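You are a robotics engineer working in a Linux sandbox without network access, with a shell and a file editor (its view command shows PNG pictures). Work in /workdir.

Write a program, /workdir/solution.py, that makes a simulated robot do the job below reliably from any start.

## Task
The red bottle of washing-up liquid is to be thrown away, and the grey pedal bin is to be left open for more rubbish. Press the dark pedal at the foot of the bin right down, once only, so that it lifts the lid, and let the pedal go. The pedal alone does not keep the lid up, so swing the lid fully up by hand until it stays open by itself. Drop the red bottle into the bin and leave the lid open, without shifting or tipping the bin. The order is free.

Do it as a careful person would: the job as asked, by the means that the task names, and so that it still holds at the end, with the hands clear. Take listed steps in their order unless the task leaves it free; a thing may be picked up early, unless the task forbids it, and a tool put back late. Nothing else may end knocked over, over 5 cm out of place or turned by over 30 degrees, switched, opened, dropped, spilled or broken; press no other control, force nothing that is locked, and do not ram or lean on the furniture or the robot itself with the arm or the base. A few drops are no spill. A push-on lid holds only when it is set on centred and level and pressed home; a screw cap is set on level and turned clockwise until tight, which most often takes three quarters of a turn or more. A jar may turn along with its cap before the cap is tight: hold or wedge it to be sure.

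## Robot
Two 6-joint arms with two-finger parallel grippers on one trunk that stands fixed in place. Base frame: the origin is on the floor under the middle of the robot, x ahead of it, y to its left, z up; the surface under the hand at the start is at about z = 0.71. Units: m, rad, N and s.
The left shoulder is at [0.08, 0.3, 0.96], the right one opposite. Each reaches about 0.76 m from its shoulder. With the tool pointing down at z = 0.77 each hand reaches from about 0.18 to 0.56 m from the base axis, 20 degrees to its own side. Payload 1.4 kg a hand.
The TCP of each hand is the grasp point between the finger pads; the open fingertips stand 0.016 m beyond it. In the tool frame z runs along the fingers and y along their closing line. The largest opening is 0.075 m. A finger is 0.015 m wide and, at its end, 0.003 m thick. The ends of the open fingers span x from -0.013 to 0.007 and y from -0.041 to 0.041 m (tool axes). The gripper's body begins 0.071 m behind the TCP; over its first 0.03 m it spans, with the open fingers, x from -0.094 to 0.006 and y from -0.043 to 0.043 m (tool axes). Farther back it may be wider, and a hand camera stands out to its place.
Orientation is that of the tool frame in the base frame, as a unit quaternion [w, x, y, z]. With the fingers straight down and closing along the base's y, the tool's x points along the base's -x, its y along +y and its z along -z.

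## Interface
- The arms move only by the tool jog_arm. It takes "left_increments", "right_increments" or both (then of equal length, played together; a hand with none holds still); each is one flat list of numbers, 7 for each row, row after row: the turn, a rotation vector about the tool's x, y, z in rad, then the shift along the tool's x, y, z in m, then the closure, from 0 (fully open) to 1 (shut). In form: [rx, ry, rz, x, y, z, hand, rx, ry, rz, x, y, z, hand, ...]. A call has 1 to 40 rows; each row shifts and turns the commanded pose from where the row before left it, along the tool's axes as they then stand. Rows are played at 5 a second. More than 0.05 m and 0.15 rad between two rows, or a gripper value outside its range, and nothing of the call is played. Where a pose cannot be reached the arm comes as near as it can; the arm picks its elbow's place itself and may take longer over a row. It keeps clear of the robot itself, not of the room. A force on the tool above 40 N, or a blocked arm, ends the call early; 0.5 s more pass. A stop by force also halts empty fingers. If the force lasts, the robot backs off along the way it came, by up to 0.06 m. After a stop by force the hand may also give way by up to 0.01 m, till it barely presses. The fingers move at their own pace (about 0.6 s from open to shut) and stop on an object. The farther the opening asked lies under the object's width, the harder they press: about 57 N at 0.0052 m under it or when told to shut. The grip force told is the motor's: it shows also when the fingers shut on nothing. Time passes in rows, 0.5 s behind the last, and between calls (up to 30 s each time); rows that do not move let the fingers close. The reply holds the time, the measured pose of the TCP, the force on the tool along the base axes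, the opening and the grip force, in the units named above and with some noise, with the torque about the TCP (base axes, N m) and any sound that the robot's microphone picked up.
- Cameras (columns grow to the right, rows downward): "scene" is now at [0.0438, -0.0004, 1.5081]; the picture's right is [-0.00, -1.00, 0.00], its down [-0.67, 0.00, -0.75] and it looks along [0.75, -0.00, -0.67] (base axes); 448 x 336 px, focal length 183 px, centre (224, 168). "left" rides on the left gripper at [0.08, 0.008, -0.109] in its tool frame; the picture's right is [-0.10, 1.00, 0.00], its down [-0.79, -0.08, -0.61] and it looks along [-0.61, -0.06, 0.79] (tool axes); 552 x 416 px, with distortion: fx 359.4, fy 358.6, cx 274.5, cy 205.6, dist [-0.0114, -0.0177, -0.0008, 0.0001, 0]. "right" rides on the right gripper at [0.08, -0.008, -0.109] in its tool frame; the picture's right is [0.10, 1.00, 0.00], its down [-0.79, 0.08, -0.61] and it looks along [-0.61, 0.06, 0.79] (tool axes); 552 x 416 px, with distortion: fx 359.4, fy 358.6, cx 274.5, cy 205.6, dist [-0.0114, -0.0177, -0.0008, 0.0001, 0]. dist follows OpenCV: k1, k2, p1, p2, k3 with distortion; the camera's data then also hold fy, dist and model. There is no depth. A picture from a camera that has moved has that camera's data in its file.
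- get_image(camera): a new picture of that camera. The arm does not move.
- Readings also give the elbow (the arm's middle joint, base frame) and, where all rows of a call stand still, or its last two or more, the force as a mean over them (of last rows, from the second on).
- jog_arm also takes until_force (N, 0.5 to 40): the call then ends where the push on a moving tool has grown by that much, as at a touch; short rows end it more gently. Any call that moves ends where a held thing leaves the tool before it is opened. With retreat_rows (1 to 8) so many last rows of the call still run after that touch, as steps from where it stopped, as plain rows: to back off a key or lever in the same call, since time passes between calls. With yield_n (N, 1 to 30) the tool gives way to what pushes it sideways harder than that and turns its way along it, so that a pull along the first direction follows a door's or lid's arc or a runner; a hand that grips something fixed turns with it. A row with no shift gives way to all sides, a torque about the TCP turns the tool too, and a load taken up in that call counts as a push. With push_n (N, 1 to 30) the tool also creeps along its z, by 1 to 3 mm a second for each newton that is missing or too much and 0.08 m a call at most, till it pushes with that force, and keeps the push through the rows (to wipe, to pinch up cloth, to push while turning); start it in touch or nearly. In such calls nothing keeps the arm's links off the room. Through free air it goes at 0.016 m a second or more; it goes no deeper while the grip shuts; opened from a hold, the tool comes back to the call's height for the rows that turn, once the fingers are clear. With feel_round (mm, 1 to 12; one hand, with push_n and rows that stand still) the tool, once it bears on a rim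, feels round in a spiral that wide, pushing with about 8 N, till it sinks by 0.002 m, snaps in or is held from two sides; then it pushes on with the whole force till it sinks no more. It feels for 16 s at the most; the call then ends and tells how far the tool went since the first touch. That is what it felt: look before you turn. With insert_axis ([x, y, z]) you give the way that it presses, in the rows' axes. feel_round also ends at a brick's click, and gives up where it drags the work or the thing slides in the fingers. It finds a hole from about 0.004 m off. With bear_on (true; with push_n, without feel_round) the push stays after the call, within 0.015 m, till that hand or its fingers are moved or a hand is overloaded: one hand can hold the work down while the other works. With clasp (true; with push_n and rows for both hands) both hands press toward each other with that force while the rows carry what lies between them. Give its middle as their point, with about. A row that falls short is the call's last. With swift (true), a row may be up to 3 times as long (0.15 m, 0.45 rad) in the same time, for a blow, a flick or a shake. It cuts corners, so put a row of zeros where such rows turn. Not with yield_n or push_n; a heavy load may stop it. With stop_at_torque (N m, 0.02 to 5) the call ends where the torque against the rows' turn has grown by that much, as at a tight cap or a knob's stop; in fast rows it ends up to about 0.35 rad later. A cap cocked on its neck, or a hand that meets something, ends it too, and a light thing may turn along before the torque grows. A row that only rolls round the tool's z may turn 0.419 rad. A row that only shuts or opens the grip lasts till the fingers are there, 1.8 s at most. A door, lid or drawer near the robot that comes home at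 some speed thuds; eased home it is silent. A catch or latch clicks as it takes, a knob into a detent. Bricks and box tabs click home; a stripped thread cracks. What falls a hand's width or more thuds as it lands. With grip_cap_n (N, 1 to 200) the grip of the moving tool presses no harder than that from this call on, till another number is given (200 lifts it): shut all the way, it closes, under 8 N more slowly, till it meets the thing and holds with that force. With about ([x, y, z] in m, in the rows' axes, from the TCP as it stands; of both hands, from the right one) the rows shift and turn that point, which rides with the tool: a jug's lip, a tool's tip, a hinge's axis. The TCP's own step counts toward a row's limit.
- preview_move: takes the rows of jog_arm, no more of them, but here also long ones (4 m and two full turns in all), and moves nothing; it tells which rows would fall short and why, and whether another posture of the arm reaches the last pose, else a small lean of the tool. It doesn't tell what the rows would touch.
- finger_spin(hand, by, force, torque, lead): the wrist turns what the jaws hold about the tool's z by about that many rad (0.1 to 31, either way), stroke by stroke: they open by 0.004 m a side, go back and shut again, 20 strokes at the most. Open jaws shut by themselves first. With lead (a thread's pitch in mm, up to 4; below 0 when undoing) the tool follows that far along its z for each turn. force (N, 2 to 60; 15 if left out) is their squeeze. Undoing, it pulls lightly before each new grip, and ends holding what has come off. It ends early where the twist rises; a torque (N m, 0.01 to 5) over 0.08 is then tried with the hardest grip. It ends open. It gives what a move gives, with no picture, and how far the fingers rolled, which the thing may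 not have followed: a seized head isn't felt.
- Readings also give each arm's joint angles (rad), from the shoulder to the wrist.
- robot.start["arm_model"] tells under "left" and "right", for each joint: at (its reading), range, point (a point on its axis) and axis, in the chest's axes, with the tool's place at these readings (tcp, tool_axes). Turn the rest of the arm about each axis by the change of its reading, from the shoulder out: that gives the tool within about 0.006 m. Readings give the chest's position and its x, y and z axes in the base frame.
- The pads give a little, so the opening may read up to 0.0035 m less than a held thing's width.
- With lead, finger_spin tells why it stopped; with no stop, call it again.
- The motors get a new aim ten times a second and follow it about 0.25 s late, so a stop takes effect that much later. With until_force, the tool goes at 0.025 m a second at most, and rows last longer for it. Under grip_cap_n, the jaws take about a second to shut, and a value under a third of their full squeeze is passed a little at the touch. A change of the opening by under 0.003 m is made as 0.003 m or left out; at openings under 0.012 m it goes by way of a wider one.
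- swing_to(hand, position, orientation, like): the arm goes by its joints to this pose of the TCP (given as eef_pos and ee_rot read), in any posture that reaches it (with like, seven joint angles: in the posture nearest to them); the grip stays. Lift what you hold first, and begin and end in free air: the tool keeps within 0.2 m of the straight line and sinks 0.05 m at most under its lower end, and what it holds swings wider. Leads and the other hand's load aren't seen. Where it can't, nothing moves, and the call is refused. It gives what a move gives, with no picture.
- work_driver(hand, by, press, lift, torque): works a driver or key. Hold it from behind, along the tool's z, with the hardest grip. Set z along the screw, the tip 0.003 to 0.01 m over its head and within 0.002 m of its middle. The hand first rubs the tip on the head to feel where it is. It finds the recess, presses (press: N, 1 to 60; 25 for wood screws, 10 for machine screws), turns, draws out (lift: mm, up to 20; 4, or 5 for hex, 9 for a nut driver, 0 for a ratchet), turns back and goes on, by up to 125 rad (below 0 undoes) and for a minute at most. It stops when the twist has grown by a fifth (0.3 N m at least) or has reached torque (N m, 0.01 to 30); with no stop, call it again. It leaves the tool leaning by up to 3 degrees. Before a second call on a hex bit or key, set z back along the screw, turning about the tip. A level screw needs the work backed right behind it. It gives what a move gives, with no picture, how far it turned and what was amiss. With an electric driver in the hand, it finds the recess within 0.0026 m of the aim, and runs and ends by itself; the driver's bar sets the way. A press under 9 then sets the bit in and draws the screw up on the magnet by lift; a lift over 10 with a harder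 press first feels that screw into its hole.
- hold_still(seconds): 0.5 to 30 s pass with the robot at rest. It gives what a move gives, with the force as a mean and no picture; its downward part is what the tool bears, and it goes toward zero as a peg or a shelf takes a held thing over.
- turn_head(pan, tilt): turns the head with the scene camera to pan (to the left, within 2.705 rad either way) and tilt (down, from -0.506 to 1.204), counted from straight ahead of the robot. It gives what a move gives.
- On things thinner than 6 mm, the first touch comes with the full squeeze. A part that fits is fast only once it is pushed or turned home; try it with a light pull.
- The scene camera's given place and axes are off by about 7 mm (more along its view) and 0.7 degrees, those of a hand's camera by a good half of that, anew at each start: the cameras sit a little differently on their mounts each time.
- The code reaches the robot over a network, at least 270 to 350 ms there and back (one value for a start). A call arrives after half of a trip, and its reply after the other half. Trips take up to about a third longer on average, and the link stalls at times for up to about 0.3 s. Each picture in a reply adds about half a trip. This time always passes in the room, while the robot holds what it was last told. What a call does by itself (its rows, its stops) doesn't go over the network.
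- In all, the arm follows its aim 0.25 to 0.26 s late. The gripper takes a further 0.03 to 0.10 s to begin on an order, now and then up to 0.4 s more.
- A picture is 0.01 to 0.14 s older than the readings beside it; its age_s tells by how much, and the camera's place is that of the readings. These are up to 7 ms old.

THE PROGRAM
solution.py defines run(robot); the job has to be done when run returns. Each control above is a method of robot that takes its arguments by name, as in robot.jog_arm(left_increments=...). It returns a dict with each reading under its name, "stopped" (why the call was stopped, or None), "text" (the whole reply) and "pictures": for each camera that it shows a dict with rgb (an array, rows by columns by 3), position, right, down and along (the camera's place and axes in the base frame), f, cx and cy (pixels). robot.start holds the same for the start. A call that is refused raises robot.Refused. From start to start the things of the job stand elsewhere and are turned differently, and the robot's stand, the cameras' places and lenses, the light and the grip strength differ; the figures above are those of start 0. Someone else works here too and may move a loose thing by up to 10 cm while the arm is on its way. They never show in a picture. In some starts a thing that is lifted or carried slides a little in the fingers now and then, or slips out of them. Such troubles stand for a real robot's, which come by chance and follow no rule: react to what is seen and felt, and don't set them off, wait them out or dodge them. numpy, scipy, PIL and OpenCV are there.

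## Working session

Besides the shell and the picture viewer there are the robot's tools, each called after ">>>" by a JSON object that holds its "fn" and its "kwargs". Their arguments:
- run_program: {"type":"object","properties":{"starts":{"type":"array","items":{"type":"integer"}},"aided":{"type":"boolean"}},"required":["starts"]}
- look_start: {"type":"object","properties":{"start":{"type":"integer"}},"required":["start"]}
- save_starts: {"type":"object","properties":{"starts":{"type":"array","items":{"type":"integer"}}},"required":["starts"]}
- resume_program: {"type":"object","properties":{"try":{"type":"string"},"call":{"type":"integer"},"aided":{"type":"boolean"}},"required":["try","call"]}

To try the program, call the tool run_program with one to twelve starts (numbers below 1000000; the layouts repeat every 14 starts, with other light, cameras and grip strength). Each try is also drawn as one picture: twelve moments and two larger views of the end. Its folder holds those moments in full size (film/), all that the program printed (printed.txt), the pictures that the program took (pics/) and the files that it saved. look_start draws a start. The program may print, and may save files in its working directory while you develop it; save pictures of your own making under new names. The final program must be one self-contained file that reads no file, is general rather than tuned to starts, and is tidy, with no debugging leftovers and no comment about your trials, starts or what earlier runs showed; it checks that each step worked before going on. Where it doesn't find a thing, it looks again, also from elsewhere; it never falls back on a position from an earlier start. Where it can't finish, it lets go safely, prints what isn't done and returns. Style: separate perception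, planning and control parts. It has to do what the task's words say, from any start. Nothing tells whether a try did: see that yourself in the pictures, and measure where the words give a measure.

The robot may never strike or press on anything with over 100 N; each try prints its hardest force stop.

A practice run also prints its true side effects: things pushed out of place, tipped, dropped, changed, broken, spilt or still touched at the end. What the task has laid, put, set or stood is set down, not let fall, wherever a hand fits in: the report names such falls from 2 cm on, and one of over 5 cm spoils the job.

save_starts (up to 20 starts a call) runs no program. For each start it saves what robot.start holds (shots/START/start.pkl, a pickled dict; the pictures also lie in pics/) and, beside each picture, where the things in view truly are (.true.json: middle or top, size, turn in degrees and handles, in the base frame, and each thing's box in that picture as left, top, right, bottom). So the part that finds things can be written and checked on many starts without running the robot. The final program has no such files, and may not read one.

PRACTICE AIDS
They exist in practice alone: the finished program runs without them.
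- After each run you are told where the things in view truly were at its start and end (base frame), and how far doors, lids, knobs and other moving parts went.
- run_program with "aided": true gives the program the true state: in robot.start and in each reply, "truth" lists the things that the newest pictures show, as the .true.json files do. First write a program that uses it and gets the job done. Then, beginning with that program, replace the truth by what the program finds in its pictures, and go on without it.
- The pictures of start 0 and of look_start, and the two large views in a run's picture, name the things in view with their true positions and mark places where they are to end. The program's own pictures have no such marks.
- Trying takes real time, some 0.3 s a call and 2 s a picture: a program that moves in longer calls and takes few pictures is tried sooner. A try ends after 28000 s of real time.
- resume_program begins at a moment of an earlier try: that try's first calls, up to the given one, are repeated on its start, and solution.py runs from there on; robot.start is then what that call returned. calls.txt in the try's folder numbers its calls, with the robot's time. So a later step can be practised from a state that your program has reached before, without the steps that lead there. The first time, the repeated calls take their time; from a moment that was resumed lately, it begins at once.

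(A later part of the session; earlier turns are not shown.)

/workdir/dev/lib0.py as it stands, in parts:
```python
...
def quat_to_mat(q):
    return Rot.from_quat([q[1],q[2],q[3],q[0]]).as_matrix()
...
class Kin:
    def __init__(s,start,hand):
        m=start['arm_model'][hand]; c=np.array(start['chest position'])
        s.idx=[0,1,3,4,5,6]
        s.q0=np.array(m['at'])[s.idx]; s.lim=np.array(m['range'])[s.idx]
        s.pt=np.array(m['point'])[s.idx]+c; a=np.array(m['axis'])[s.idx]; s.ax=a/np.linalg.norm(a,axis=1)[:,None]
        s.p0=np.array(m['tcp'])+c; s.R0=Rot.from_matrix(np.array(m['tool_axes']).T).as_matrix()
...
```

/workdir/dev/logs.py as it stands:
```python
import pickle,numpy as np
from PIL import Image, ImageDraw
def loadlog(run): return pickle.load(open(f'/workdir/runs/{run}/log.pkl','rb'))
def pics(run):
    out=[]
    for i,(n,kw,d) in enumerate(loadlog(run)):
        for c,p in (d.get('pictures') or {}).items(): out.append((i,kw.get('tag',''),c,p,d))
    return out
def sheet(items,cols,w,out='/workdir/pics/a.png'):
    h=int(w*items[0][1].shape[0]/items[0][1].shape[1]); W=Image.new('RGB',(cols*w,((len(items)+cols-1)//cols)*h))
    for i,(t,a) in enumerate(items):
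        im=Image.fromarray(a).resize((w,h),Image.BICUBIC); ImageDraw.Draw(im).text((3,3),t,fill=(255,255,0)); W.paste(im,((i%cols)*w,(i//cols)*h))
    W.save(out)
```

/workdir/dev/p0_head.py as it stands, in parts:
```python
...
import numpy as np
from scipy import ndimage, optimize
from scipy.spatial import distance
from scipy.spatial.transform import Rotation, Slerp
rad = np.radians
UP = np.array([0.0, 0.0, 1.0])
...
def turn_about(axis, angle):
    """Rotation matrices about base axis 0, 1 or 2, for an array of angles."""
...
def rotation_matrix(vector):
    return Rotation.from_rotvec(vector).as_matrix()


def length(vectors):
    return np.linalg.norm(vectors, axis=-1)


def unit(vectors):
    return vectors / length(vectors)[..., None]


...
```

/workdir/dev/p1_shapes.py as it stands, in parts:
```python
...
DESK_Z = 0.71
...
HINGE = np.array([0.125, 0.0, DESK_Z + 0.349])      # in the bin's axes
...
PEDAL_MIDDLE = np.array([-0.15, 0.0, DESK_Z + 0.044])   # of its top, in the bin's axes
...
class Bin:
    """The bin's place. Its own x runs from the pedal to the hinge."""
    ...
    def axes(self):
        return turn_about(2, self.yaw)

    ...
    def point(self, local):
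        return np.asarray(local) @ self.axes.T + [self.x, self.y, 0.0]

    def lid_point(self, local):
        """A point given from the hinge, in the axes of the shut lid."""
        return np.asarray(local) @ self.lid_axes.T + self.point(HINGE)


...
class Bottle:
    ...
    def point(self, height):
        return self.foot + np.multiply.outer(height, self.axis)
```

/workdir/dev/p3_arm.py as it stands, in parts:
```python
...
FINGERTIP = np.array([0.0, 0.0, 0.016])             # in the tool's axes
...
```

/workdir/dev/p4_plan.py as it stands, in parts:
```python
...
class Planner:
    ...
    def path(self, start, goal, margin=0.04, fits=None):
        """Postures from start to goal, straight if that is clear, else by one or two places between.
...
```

```bash
cd /workdir; grep -hE "^(release)" runs/008_start{23,25,22}/detail.txt | cut -c1-90; grep -hE "^(lift|beside|over|in)" runs/008_start15/detail.txt | cut -c1-140; python3 - <<'E'
import sys; sys.path.insert(0,'dev')
from logs import *
it=[]
for r in ('008_start14','008_start20'):
    for i,t,c,p,d in pics(r):
        if c=='left' and t in('far','hover','pre','pre2','pre3','at','shut','lift','beside','over','in','dropped'): it.append((r[4:]+' '+t,p['rgb']))
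sheet(it,6,330)
E
```

```text
release l 85.5 381,-91,772 miss 4,-3,10 F -1,1,-4 w 0  | 2.0 94.0 ('550,-100', -90.0, 0) (
release l 87.1 383,-92,812 miss 2,-2,9 F -1,0,-3 w 0  | 2.0 94.0 ('550,-100', -90.0, 0) ('
release l 92.4 373,-60,760 miss 4,-2,7 F -2,1,-2 w 0  | 1.2 94.0 ('540,-95', -99.0, 0) ('5
release l 94.1 373,-62,798 miss 4,-1,8 F -1,2,-3 w 0  | 1.2 94.0 ('540,-95', -99.0, 0) ('5
release l 88.9 380,-90,755 miss 5,-4,9 F 3,-4,-3 w 0  | 1.5 94.0 ('550,-100', -90.0, 0) ('
release l 90.5 382,-91,794 miss 3,-3,10 F 1,-1,-2 w 0  | -0.0 94.0 ('550,-100', -90.0, 0) 
lift -6.0 l 110.9 469,225,943 miss -5,2,-3 F -1,0,-8 w 29  | -0.0 94.0 ('550,-100', -90.0, 0) ('468,226,849', 1) 
lift -5.6 l 112.5 468,227,965 miss -4,1,-1 F 0,0,-9 w 29  | -0.0 94.0 ('550,-100', -90.0, 0) ('465,226,871', 1) 
lift -5.6 l 114.1 467,226,990 miss -4,1,0 F -1,0,-9 w 29  | -0.0 94.0 ('550,-100', -90.0, 0) ('465,226,896', 1) 
beside l 120.3 472,209,1296 miss -5,0,3 F 0,1,-9 w 29  | -0.0 94.0 ('550,-100', -90.0, 0) ('489,203,1208', 13) 
beside l 121.6 468,209,1298 miss -1,0,1 F 0,2,-11 w 29  | -0.0 94.0 ('550,-100', -90.0, 0) ('485,203,1210', 13) 
over l 128.2 530,-82,1313 miss 5,-6,-14 F -10,10,-17 w 17  | -0.0 94.0 ('550,-100', -90.0, 0) ('538,-100,1212', 10) 
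over l 130.8 534,-88,1299 miss 0,1,0 F 0,-1,-3 w 17  | -0.0 94.0 ('550,-100', -90.0, 0) ('539,-106,1197', 8) 
in l 136.4 523,-83,1116 miss -4,8,3 F 3,-3,-4 w 17  | -0.0 94.0 ('550,-100', -90.0, 0) ('501,-77,1013', 12) 
in l 137.6 519,-78,1115 miss 0,4,4 F 10,-9,-1 w 17  | -0.0 94.0 ('550,-100', -90.0, 0) ('497,-71,1012', 12) 
```

View /workdir/pics/a.png

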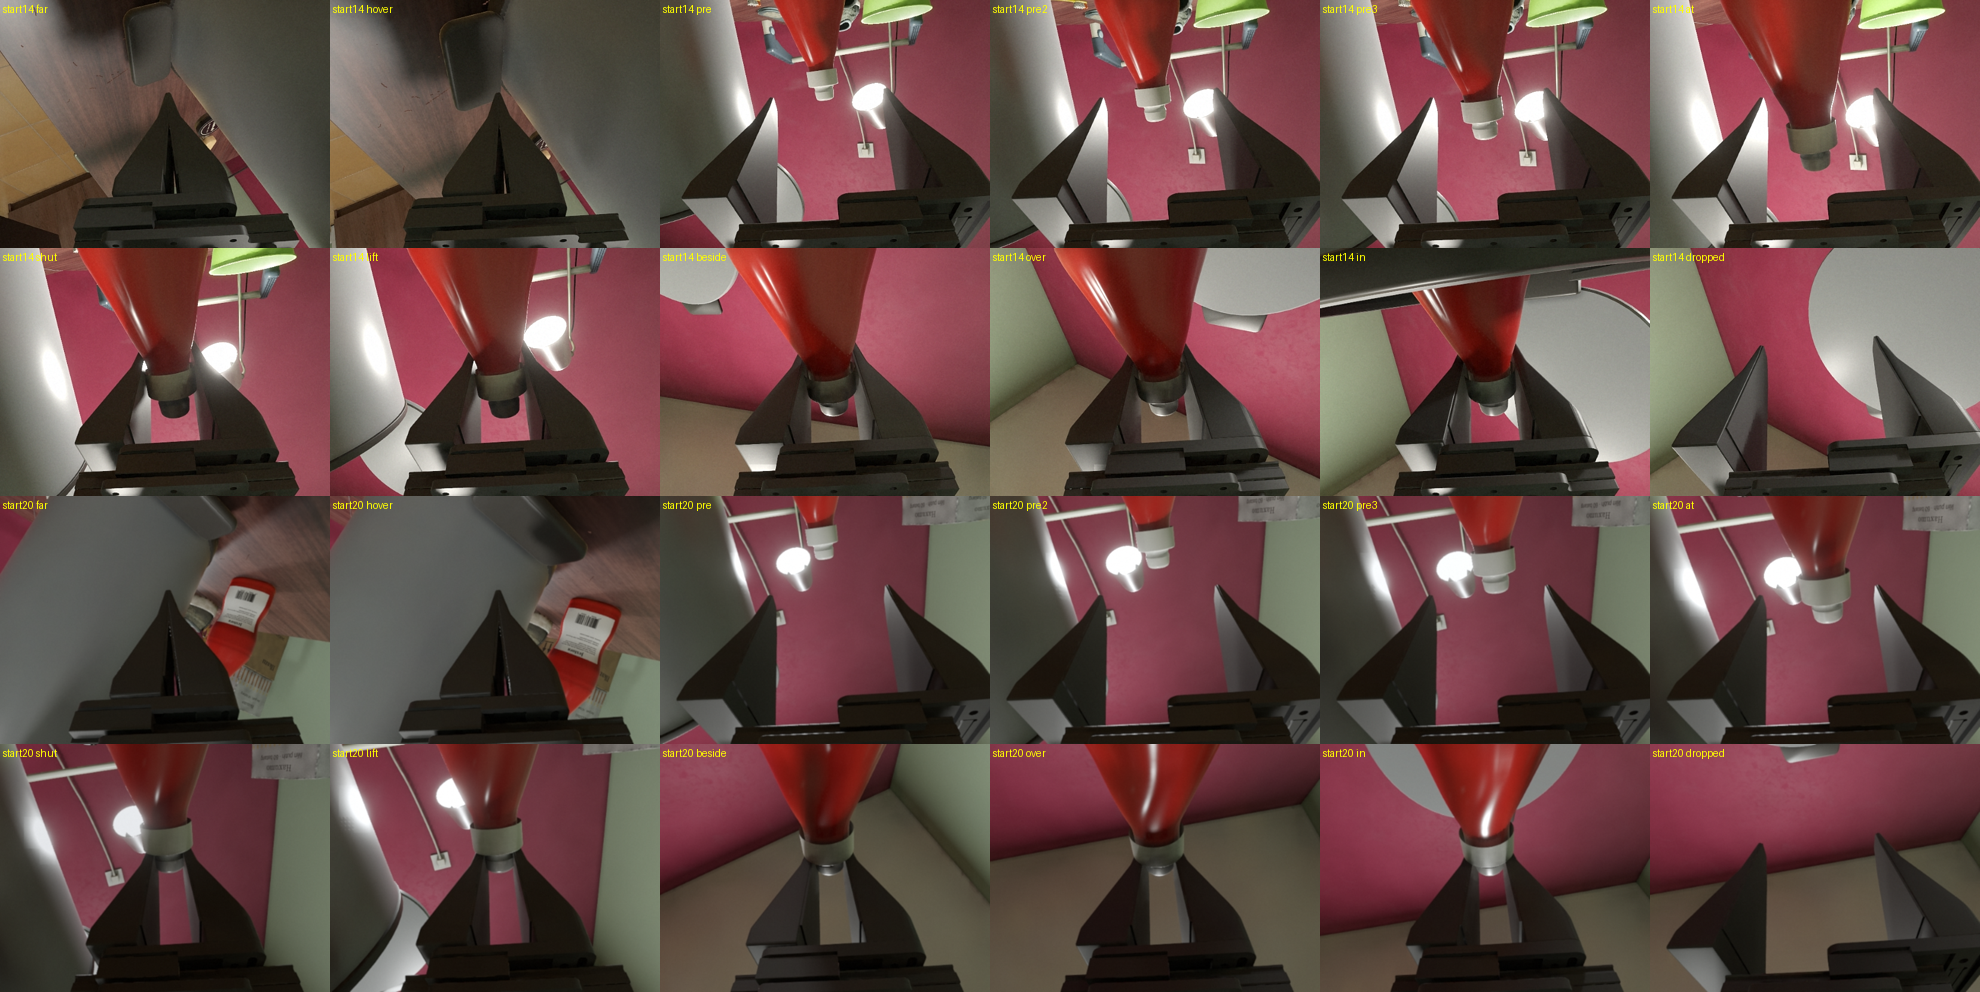

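```bash
cd /workdir; python3 - <<'E'
import sys; sys.path.insert(0,'dev')
from logs import *
it=[]
def g(r,tag,c='left'): return [p for i,t,cc,p,d in pics(r) if t==tag and cc==c][0]['rgb']
gam=lambda a:(255*(a/255.)**0.55).astype('uint8')
it.append(('at',g('008_start20','at')[20:230,150:430]))
it.append(('at',g('008_start22','at')[20:230,150:430]))
it.append(('at',g('008_start19','pre3')[20:230,150:430]))
it.append(('far',gam(g('008_start14','far'))[0:300,80:480]))
it.append(('hover',gam(g('008_start25','hover'))[0:300,80:480]))
it.append(('hover',gam(g('008_start20','hover'))[0:300,150:550]))
it.append(('scene',gam(g('008_start14','ready','scene'))[130:280,150:350]))
it.append(('scene',gam(g('008_start20','pressed','scene'))[90:255,130:350]))
it.append(('scene',gam(g('008_start25','back','scene'))[50:215,150:370]))
sheet(it,3,600)
E
```

```text
(no output)
```

View /workdir/pics/a.png

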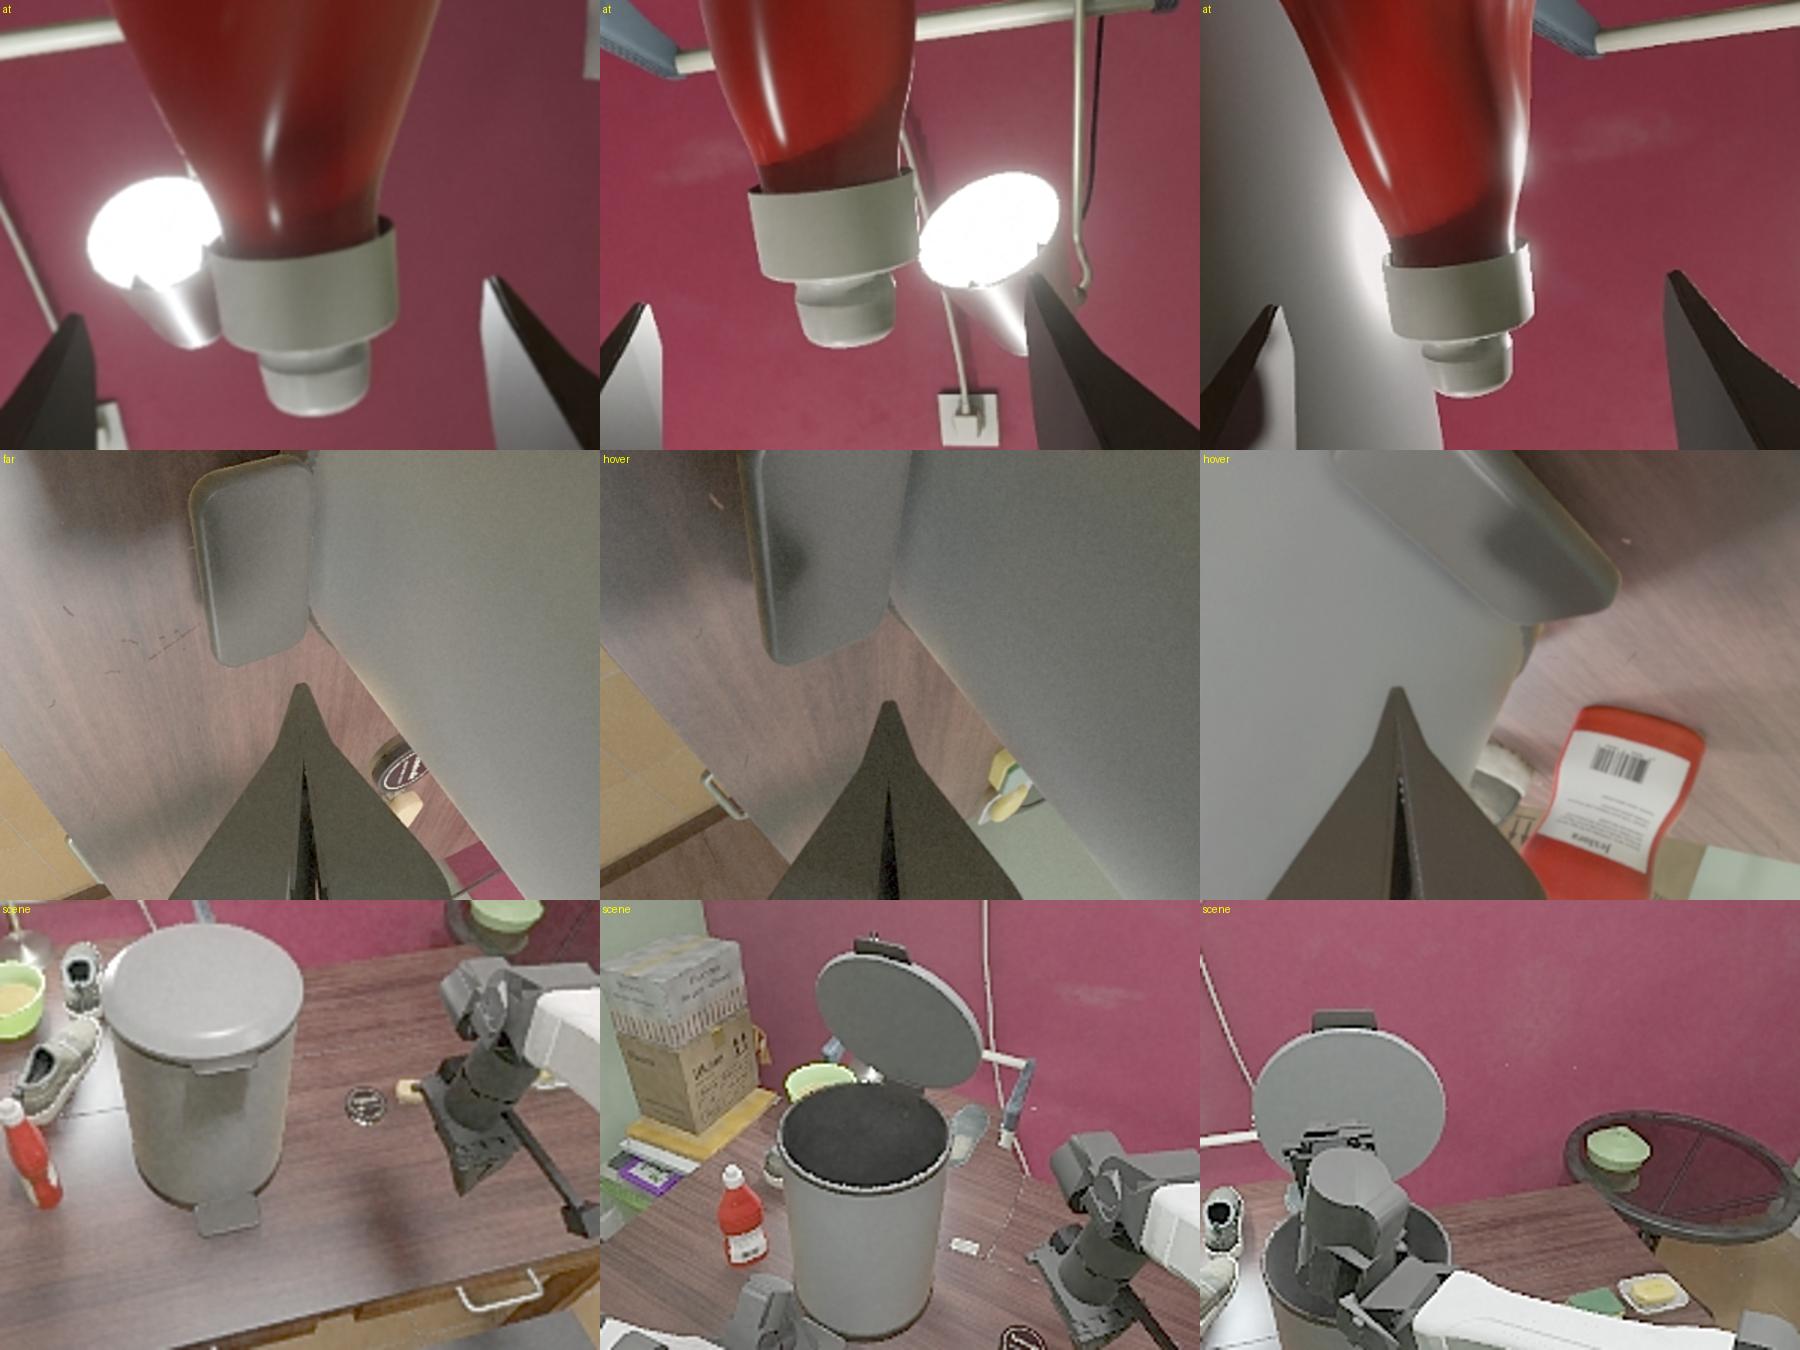

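```bash
cd /workdir; sed -i 's/^from scipy.spatial import distance/from scipy.spatial import cKDTree, distance/; s/^from scipy import ndimage, optimize/from scipy import ndimage/' dev/p0_head.py
cat > dev/p2_see.py <<'E'
# -------------------------------------------------------------- perception

NO_ERROR = np.zeros(6)


class View:
    """One picture, with its camera and its edges.

    The camera is not quite where it is said to be: its error is a shift and a turn about the pivot.
    A hand's camera errs together with that hand's fingertips, which are then the pivot.
    """
    TURN_COST, FAINT_COST = 5.0, 0.02       # what a wrong direction and a low contrast count as, in pixels

    def __init__(self, picture, fingertips=None):
        self.position = np.array(picture["position"])
        self.axes = np.array([picture[name] for name in ("right", "down", "along")])
        self.focal = np.array([picture["f"], picture.get("fy", picture["f"])])
        self.centre = np.array([picture["cx"], picture["cy"]]) - 0.5
        self.size = picture["rgb"].shape[1::-1]
        on_hand = fingertips is not None
        self.pivot = fingertips if on_hand else self.position
        self.doubt = np.repeat([0.008, rad(3.0)] if on_hand else [0.005, rad(0.5)], 3)
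        self.grain = 2.0 if on_hand else 1.0
        lens = np.vstack([np.column_stack([np.diag(self.focal), self.centre]), UP])
        maps = cv2.initUndistortRectifyMap(lens, np.array(picture.get("dist", np.zeros(5))), None, lens, self.size,
                                           cv2.CV_32FC1)
        self.rgb = cv2.remap(picture["rgb"].astype(np.float32), *maps, cv2.INTER_LINEAR,
                             borderMode=cv2.BORDER_REPLICATE)
        self.edges, normals, contrast = find_edges(self.rgb, 0.7 * self.grain)
        self.tree = cKDTree(self.edge_keys(self.edges, normals, self.FAINT_COST / contrast))

    def edge_keys(self, pixels, normals, faintness):
        x, y = normals.T
        return np.column_stack([pixels / self.grain, self.TURN_COST * (x * x - y * y), self.TURN_COST * 2 * x * y,
                                np.broadcast_to(faintness, len(x))])

    def nearest_edges(self, pixels, normals, reach):
        """For each outline point, the edge that suits it best, and how well (0 to 1)."""
        misfit, index = self.tree.query(self.edge_keys(pixels, normals, 0.0), distance_upper_bound=3 * reach)
        return self.edges[np.minimum(index, len(self.edges) - 1)], np.exp(-0.5 * (misfit / reach) ** 2)

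    def project(self, points, error=NO_ERROR):
        moved = (points - self.pivot - error[:3]) @ rotation_matrix(error[3:]) + self.pivot
        local = (moved - self.position) @ self.axes.T
        return self.centre + self.focal * local[..., :2] / np.maximum(local[..., 2:], 0.02)

    def shows(self, pixels):
        return np.all((pixels > 2) & (pixels < np.subtract(self.size, 3)), -1)

    def point_at(self, pixel, z):
        """Where the ray through a pixel meets a level plane."""
        ray = np.append((pixel - self.centre) / self.focal, 1.0) @ self.axes
        return self.position + ray * (z - self.position[2]) / ray[2]


def find_edges(rgb, blur):
    """The places, normals and contrasts of the edges in brightness and in redness."""
    red, green, blue = np.log(np.moveaxis(rgb, -1, 0) + 8)
    channels = np.array([0.3 * red + 0.5 * green + 0.2 * blue, 1.5 * (red - green)])
    dx, dy = (ndimage.gaussian_filter(channels, (0, blur, blur), order) * blur for order in ((0, 0, 1), (0, 1, 0)))
    xx, xy, yy = ((a * b).sum(0) for a, b in ((dx, dx), (dx, dy), (dy, dy)))
    contrast = np.sqrt(xx + yy)
    rows, columns = np.nonzero(contrast > 0.006)
    angle = 0.5 * np.arctan2(2 * xy, xx - yy)[rows, columns]
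    pixels, normals = np.column_stack([columns, rows]), np.column_stack([np.cos(angle), np.sin(angle)])
    before, here, after = (ndimage.map_coordinates(contrast, (pixels + step * normals).T[::-1], order=1, mode="nearest")
                           for step in (-1, 0, 1))
    ridge = (here > before) & (here > after)
    offset = 0.5 * (after - before)[ridge] / (2 * here - before - after)[ridge]
    return pixels[ridge] + offset[:, None] * normals[ridge], normals[ridge], here[ridge]


class Outline:
    """Evenly spaced points on what a view shows of the outlines of convex parts, given nearest first."""

    def __init__(self, view, parts, error):
        corners = view.project(np.vstack(parts), error)
        pieces, nearer, first = [], [], 0
        for number, part in enumerate(parts):
            hull = cv2.convexHull(corners[first:first + len(part)].astype(np.float32), returnPoints=False)[:, 0]
            ends = first + np.append(hull, hull[0])
            first += len(part)
            sides = np.diff(corners[ends], axis=0)
            outward = unit(sides + 1e-9)[:, ::-1] * [1, -1]
            marks = np.append(0.0, np.cumsum(length(sides)))
            side, share = np.divmod(np.interp(np.arange(0, marks[-1], 2 * view.grain), marks, range(len(ends))), 1)
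            side = side.astype(int)
            pixels = corners[ends[side]] + share[:, None] * sides[side]
            seen = view.shows(pixels)
            for normals, levels in nearer:
                seen &= (pixels @ normals.T - levels).max(-1) > view.grain
            nearer.append((outward, (corners[ends[:-1]] * outward).sum(-1)))
            pieces.append([item[seen] for item in (ends[side], ends[side + 1], share, pixels, outward[side],
                                                   np.full(len(side), number))])
        self.start, self.end, self.share, self.pixels, self.normals, self.part = map(np.concatenate, zip(*pieces))

    def moved(self, corners):
        return corners[self.start] + self.share[:, None] * (corners[self.end] - corners[self.start])


@dataclass(frozen=True)
class Fit:
    """A shape's figures and the camera's error that lay its outline on a view's edges, and how well."""
    figures: np.ndarray
    error: np.ndarray
    score: float
    matched: np.ndarray     # for each part, the share of its outline that lies on edges


def fit_shape(view, shape, guess, spread, trials=None, tries=6):
    """Fit shape(figures), a list of convex parts, to a view.

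    The figures are expected within spread of guess. The trials to begin from are figures followed by a
    camera error; without any, they are drawn from what is expected.
    """
    expected, spread = np.append(guess, NO_ERROR), np.append(spread, view.doubt)
    if trials is None:
        trials = expected + 0.8 * spread * np.random.default_rng(0).normal(size=(1200, len(spread)))

    def match(state, reach):
        outline = Outline(view, shape(state[:-6]), state[-6:])
        return outline, *view.nearest_edges(outline.pixels, outline.normals, reach)

    def refine(state):
        for reach in (5.0, 4.0, 3.0, 3.0, 2.0, 2.0, 1.5, 1.5, 1.5):
            outline, edges, weights = match(state, reach)
            nudged = [outline.moved(view.project(np.vstack(shape(other[:-6])), other[-6:]))
                      for other in state + 1e-3 * np.diag(spread)]
            slopes = ((nudged - outline.pixels) * outline.normals).sum(-1) / 1e-3 / view.grain
            misses = ((edges - outline.pixels) * outline.normals).sum(-1) / view.grain
            weighted = slopes * weights / reach ** 2 * 2
            state = state + spread * np.linalg.solve(weighted @ slopes.T + np.eye(len(state)),
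                                                     weighted @ misses - (state - expected) / spread)
        outline, _, weights = match(state, 1.5)
        parts = len(shape(state[:-6]))
        matched = np.bincount(outline.part, weights, parts) / np.maximum(np.bincount(outline.part, None, parts), 5)
        return Fit(state[:-6], state[-6:], (weights - 0.2).sum() - np.sum(((state - expected) / spread) ** 2), matched)

    rough = [(match(state, 4.0)[2] - 0.3).sum() for state in trials]
    return max(map(refine, np.asarray(trials)[np.argsort(rough)[-tries:]]), key=lambda fit: fit.score)


def rings(*profile):
    """Points on level circles about the z axis, each given as (radius, height)."""
    around = turn_about(2, np.linspace(0, 2 * np.pi, 40, endpoint=False))[..., 0]
    return np.vstack([radius * around + height * UP for radius, height in profile])


def slab(x, y, z, rounding):
    """Points on a box that spans the ranges x, -y to y, and z, with rounded upright edges."""
    corners = product((x[0] + rounding, x[1] - rounding), (rounding - y, y - rounding), z)
    return np.vstack([rings((rounding, 0.0))[::2] + corner for corner in corners])


E
cat > dev/t_see.py <<'E'
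import sys,pickle,json,time,glob; sys.path.insert(0,'dev')
exec(''.join(open(f).read() for f in sorted(glob.glob('dev/p[0-4]*.py'))))
from logs import *
from lib0 import quat_to_mat
np.set_printoptions(precision=4,suppress=True,linewidth=180)
def truth(d,name):
    for x in d.get('truth') or []:
        if x['name']==name: return x
def true_bin(d):
    c=truth(d,'pedal bin'); l=truth(d,'pedal bin lid'); return Bin(*c['centre'][:2],rad(c['yaw']+90),rad(l['now']) if l else 0)
def views(runs,cam,tags):
    for r in runs:
        log=loadlog(r); last=None
        for i,(n,kw,d) in enumerate(log):
            if 'left_eef_pos' in d: last=d
            p=(d.get('pictures') or {}).get(cam)
            if p is not None and kw.get('tag','start') in tags:
                tip=None if cam=='scene' else np.array(last[cam+'_eef_pos'])+quat_to_mat(last[cam+'_ee_rot'])@FINGERTIP
                yield r,kw.get('tag','start'),View(p,tip),d,log[0][2]
def draw(view,parts,error,box=None,scale=3,edges=False,gamma=0.6,side=None):
    o=Outline(view,parts,error); _,w=view.nearest_edges(o.pixels,o.normals,1.5)
    if box is None:
        c=(o.pixels.min(0)+o.pixels.max(0))/2; h=side or (o.pixels.max(0)-o.pixels.min(0)).max()/2+10; box=(*(c-h),*(c+h))
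    x0,y0,x1,y1=map(int,box); im=Image.fromarray((255*(view.rgb/255)**gamma).astype('uint8')).crop((x0,y0,x1,y1)); s=480/(x1-x0)
    im=im.resize((480,int((y1-y0)*s)),Image.BICUBIC); dr=ImageDraw.Draw(im)
    if edges:
        k=view.tree.data[:,4]
        for p,f in zip(view.edges,k):
            if f<2: dr.point(tuple((p+0.5-[x0,y0])*s),fill=(0,255,255) if f<1 else (0,0,255))
    for p,ww in zip(o.pixels,w):
        q=(p+0.5-[x0,y0])*s; dr.ellipse((*(q-0.8),*(q+0.8)),fill=(0,255,0) if ww>0.5 else (255,255,0))
    return np.array(im)
R8=[f'008_start{s}' for s in (14,15,16,19,20,21,22,23,24,25,26,27)]+['007_start3']
E
cat > dev/t_cal.py <<'E'
exec(open('dev/t_see.py').read())
D=dict(lr=.128,lz0=-.003,lz1=.010,lr2=.112,lz2=.022,rt=.125,zt=1.055,rb=.118,zb=.735,rr=.121,tx=-.275,ty=.037,tz0=-.002,tz1=.006,px0=-.178,px1=-.122,py=.038,pz0=.744,pz1=.754,pr=.01)
def parts(b,D):
    g=type('D',(),D)
    lid=b.lid_point(rings((g.lr,g.lz0),(g.lr,g.lz1),(g.lr2,g.lz2),(0.06,0.03))-[HINGE[0],0,0])
    tab=b.lid_point(slab((g.tx,-0.245),g.ty,(g.tz0,g.tz1),0.004))
    body=b.point(rings(*[(g.rb+t*(g.rt-g.rb),g.zb+t*(g.zt-g.zb)) for t in (0,.15,.3,1)]))
    ring=b.point(rings((g.rr,DESK_Z),(g.rr,g.zb)))
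    pedal=b.point(slab((g.px0,g.px1),g.py,(g.pz0,g.pz1),g.pr))
    return [pedal,lid,tab,body,ring]
if __name__=='__main__':
  it=[]
  for r,t,v,d,st in list(views(R8[:5:2],'scene',('ready','open')))+list(views(R8[:5:2],'left',('far',))):
    b=true_bin(d) if t!='far' else true_bin(st); t0=time.time()
    sh=lambda f: parts(Bin(*f),D)
    f=fit_shape(v,sh,[b.x,b.y,b.yaw,b.lid],[1e-4]*4)
    print(r,t,f.error[:3]*1000,np.degrees(f.error[3:]),round(f.score),f.matched.round(2),round(time.time()-t0,1),len(v.edges))
    it.append((r+t,draw(v,sh(f.figures),f.error,edges=True,box=(100,0,450,350) if t=='far' else None)))
  sheet(it,3,560)
E
python3 dev/t_cal.py
```

```text
008_start14 ready [-3.664  -4.8707  1.1422] [ 0.288  -0.4625 -0.2908] 98 [0.43 0.68 0.29 0.72 0.79] 1.8 51661
008_start14 open [-12.9708   2.7828   0.4759] [ 0.188  -0.9699 -0.8215] 126 [0.34 0.77 0.59 0.7  0.76] 1.9 51785
008_start16 ready [-16.8226   1.6584   3.275 ] [-0.0239 -0.9133 -0.3408] 88 [0.51 0.74 0.3  0.77 0.76] 1.8 52338
008_start16 open [-14.5372   4.5705   6.9623] [-0.0426 -0.666  -0.5479] 120 [0.46 0.76 0.56 0.72 0.75] 1.9 52181
008_start20 ready [-9.6465  3.5947 -9.2128] [-0.4138 -1.2458 -0.1167] 92 [0.45 0.71 0.44 0.72 0.75] 1.8 47136
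008_start20 open [-6.7259 -1.7809 -2.3765] [ 0.0369 -0.8614 -0.0411] 122 [0.43 0.66 0.53 0.69 0.76] 1.9 47568
008_start14 far [-5.818   7.1394  1.5921] [ 4.0689 -1.2914  3.5686] 104 [0.6  0.   0.   0.88 0.81] 3.3 56034
008_start16 far [ 1.6224  3.7958 -1.6354] [-0.2479 -3.9149 -3.4759] 84 [0.6  0.23 0.   0.82 0.28] 2.4 48937
008_start20 far [-1.5605 -6.5655  3.9878] [-2.1007 -5.0172  1.5588] 59 [0.7  0.08 0.   0.46 0.73] 2.3 30959
```

View /workdir/pics/a.png

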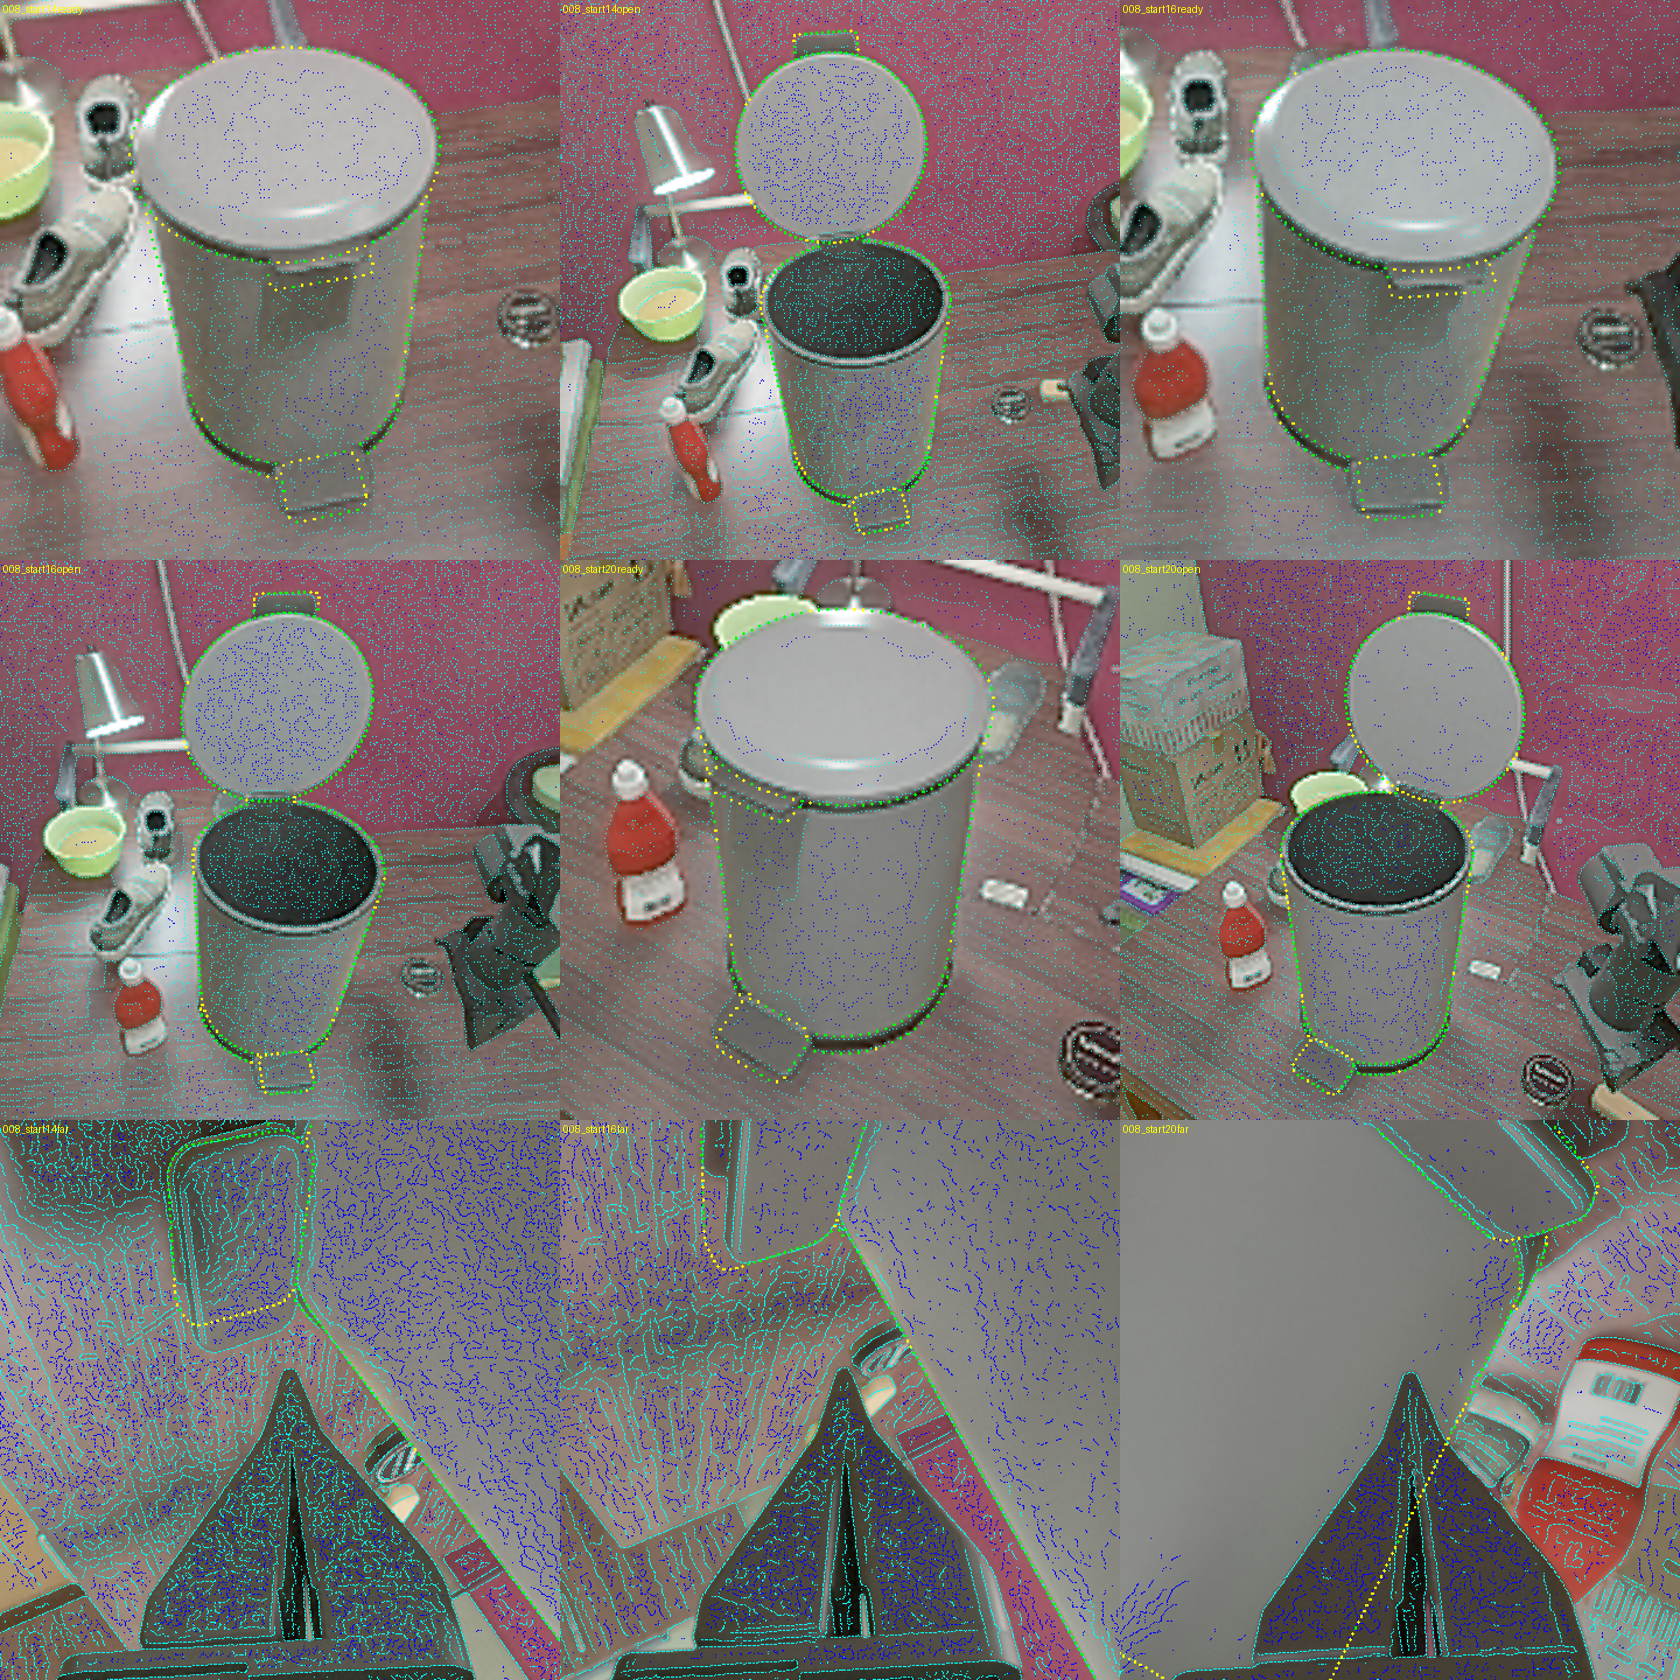

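```bash
cd /workdir; cat > /tmp/a.py <<'E'
exec(open('dev/t_see.py').read())
it=[]
def chans(v,box,s):
    x0,y0,x1,y1=box; l=np.log(ndimage.gaussian_filter(v.rgb,(s,s,0))+4)[y0:y1,x0:x1]
    out=[]
    for c,lo,hi in ((l.mean(-1),2.8,4.8),(l[...,0]-l[...,1],-0.1,0.45)):
        out.append(np.repeat((np.clip((c-lo)/(hi-lo),0,1)*255).astype('uint8')[...,None],3,-1))
    return out
for r,t,v,d,st in views(R8[0:12:2],'left',('far',)):
    for a in chans(v,(100,0,450,260),2): it.append((r,a))
for r,t,v,d,st in views(R8[0:12:2],'scene',('ready',)):
    c=v.project(true_bin(d).point(PEDAL_MIDDLE)).astype(int)
    for a in chans(v,(c[0]-40,c[1]-40,c[0]+40,c[1]+20),0.5): it.append((r,a))
sheet(it,6,320)
E
python3 /tmp/a.py
```

```text
(no output)
```

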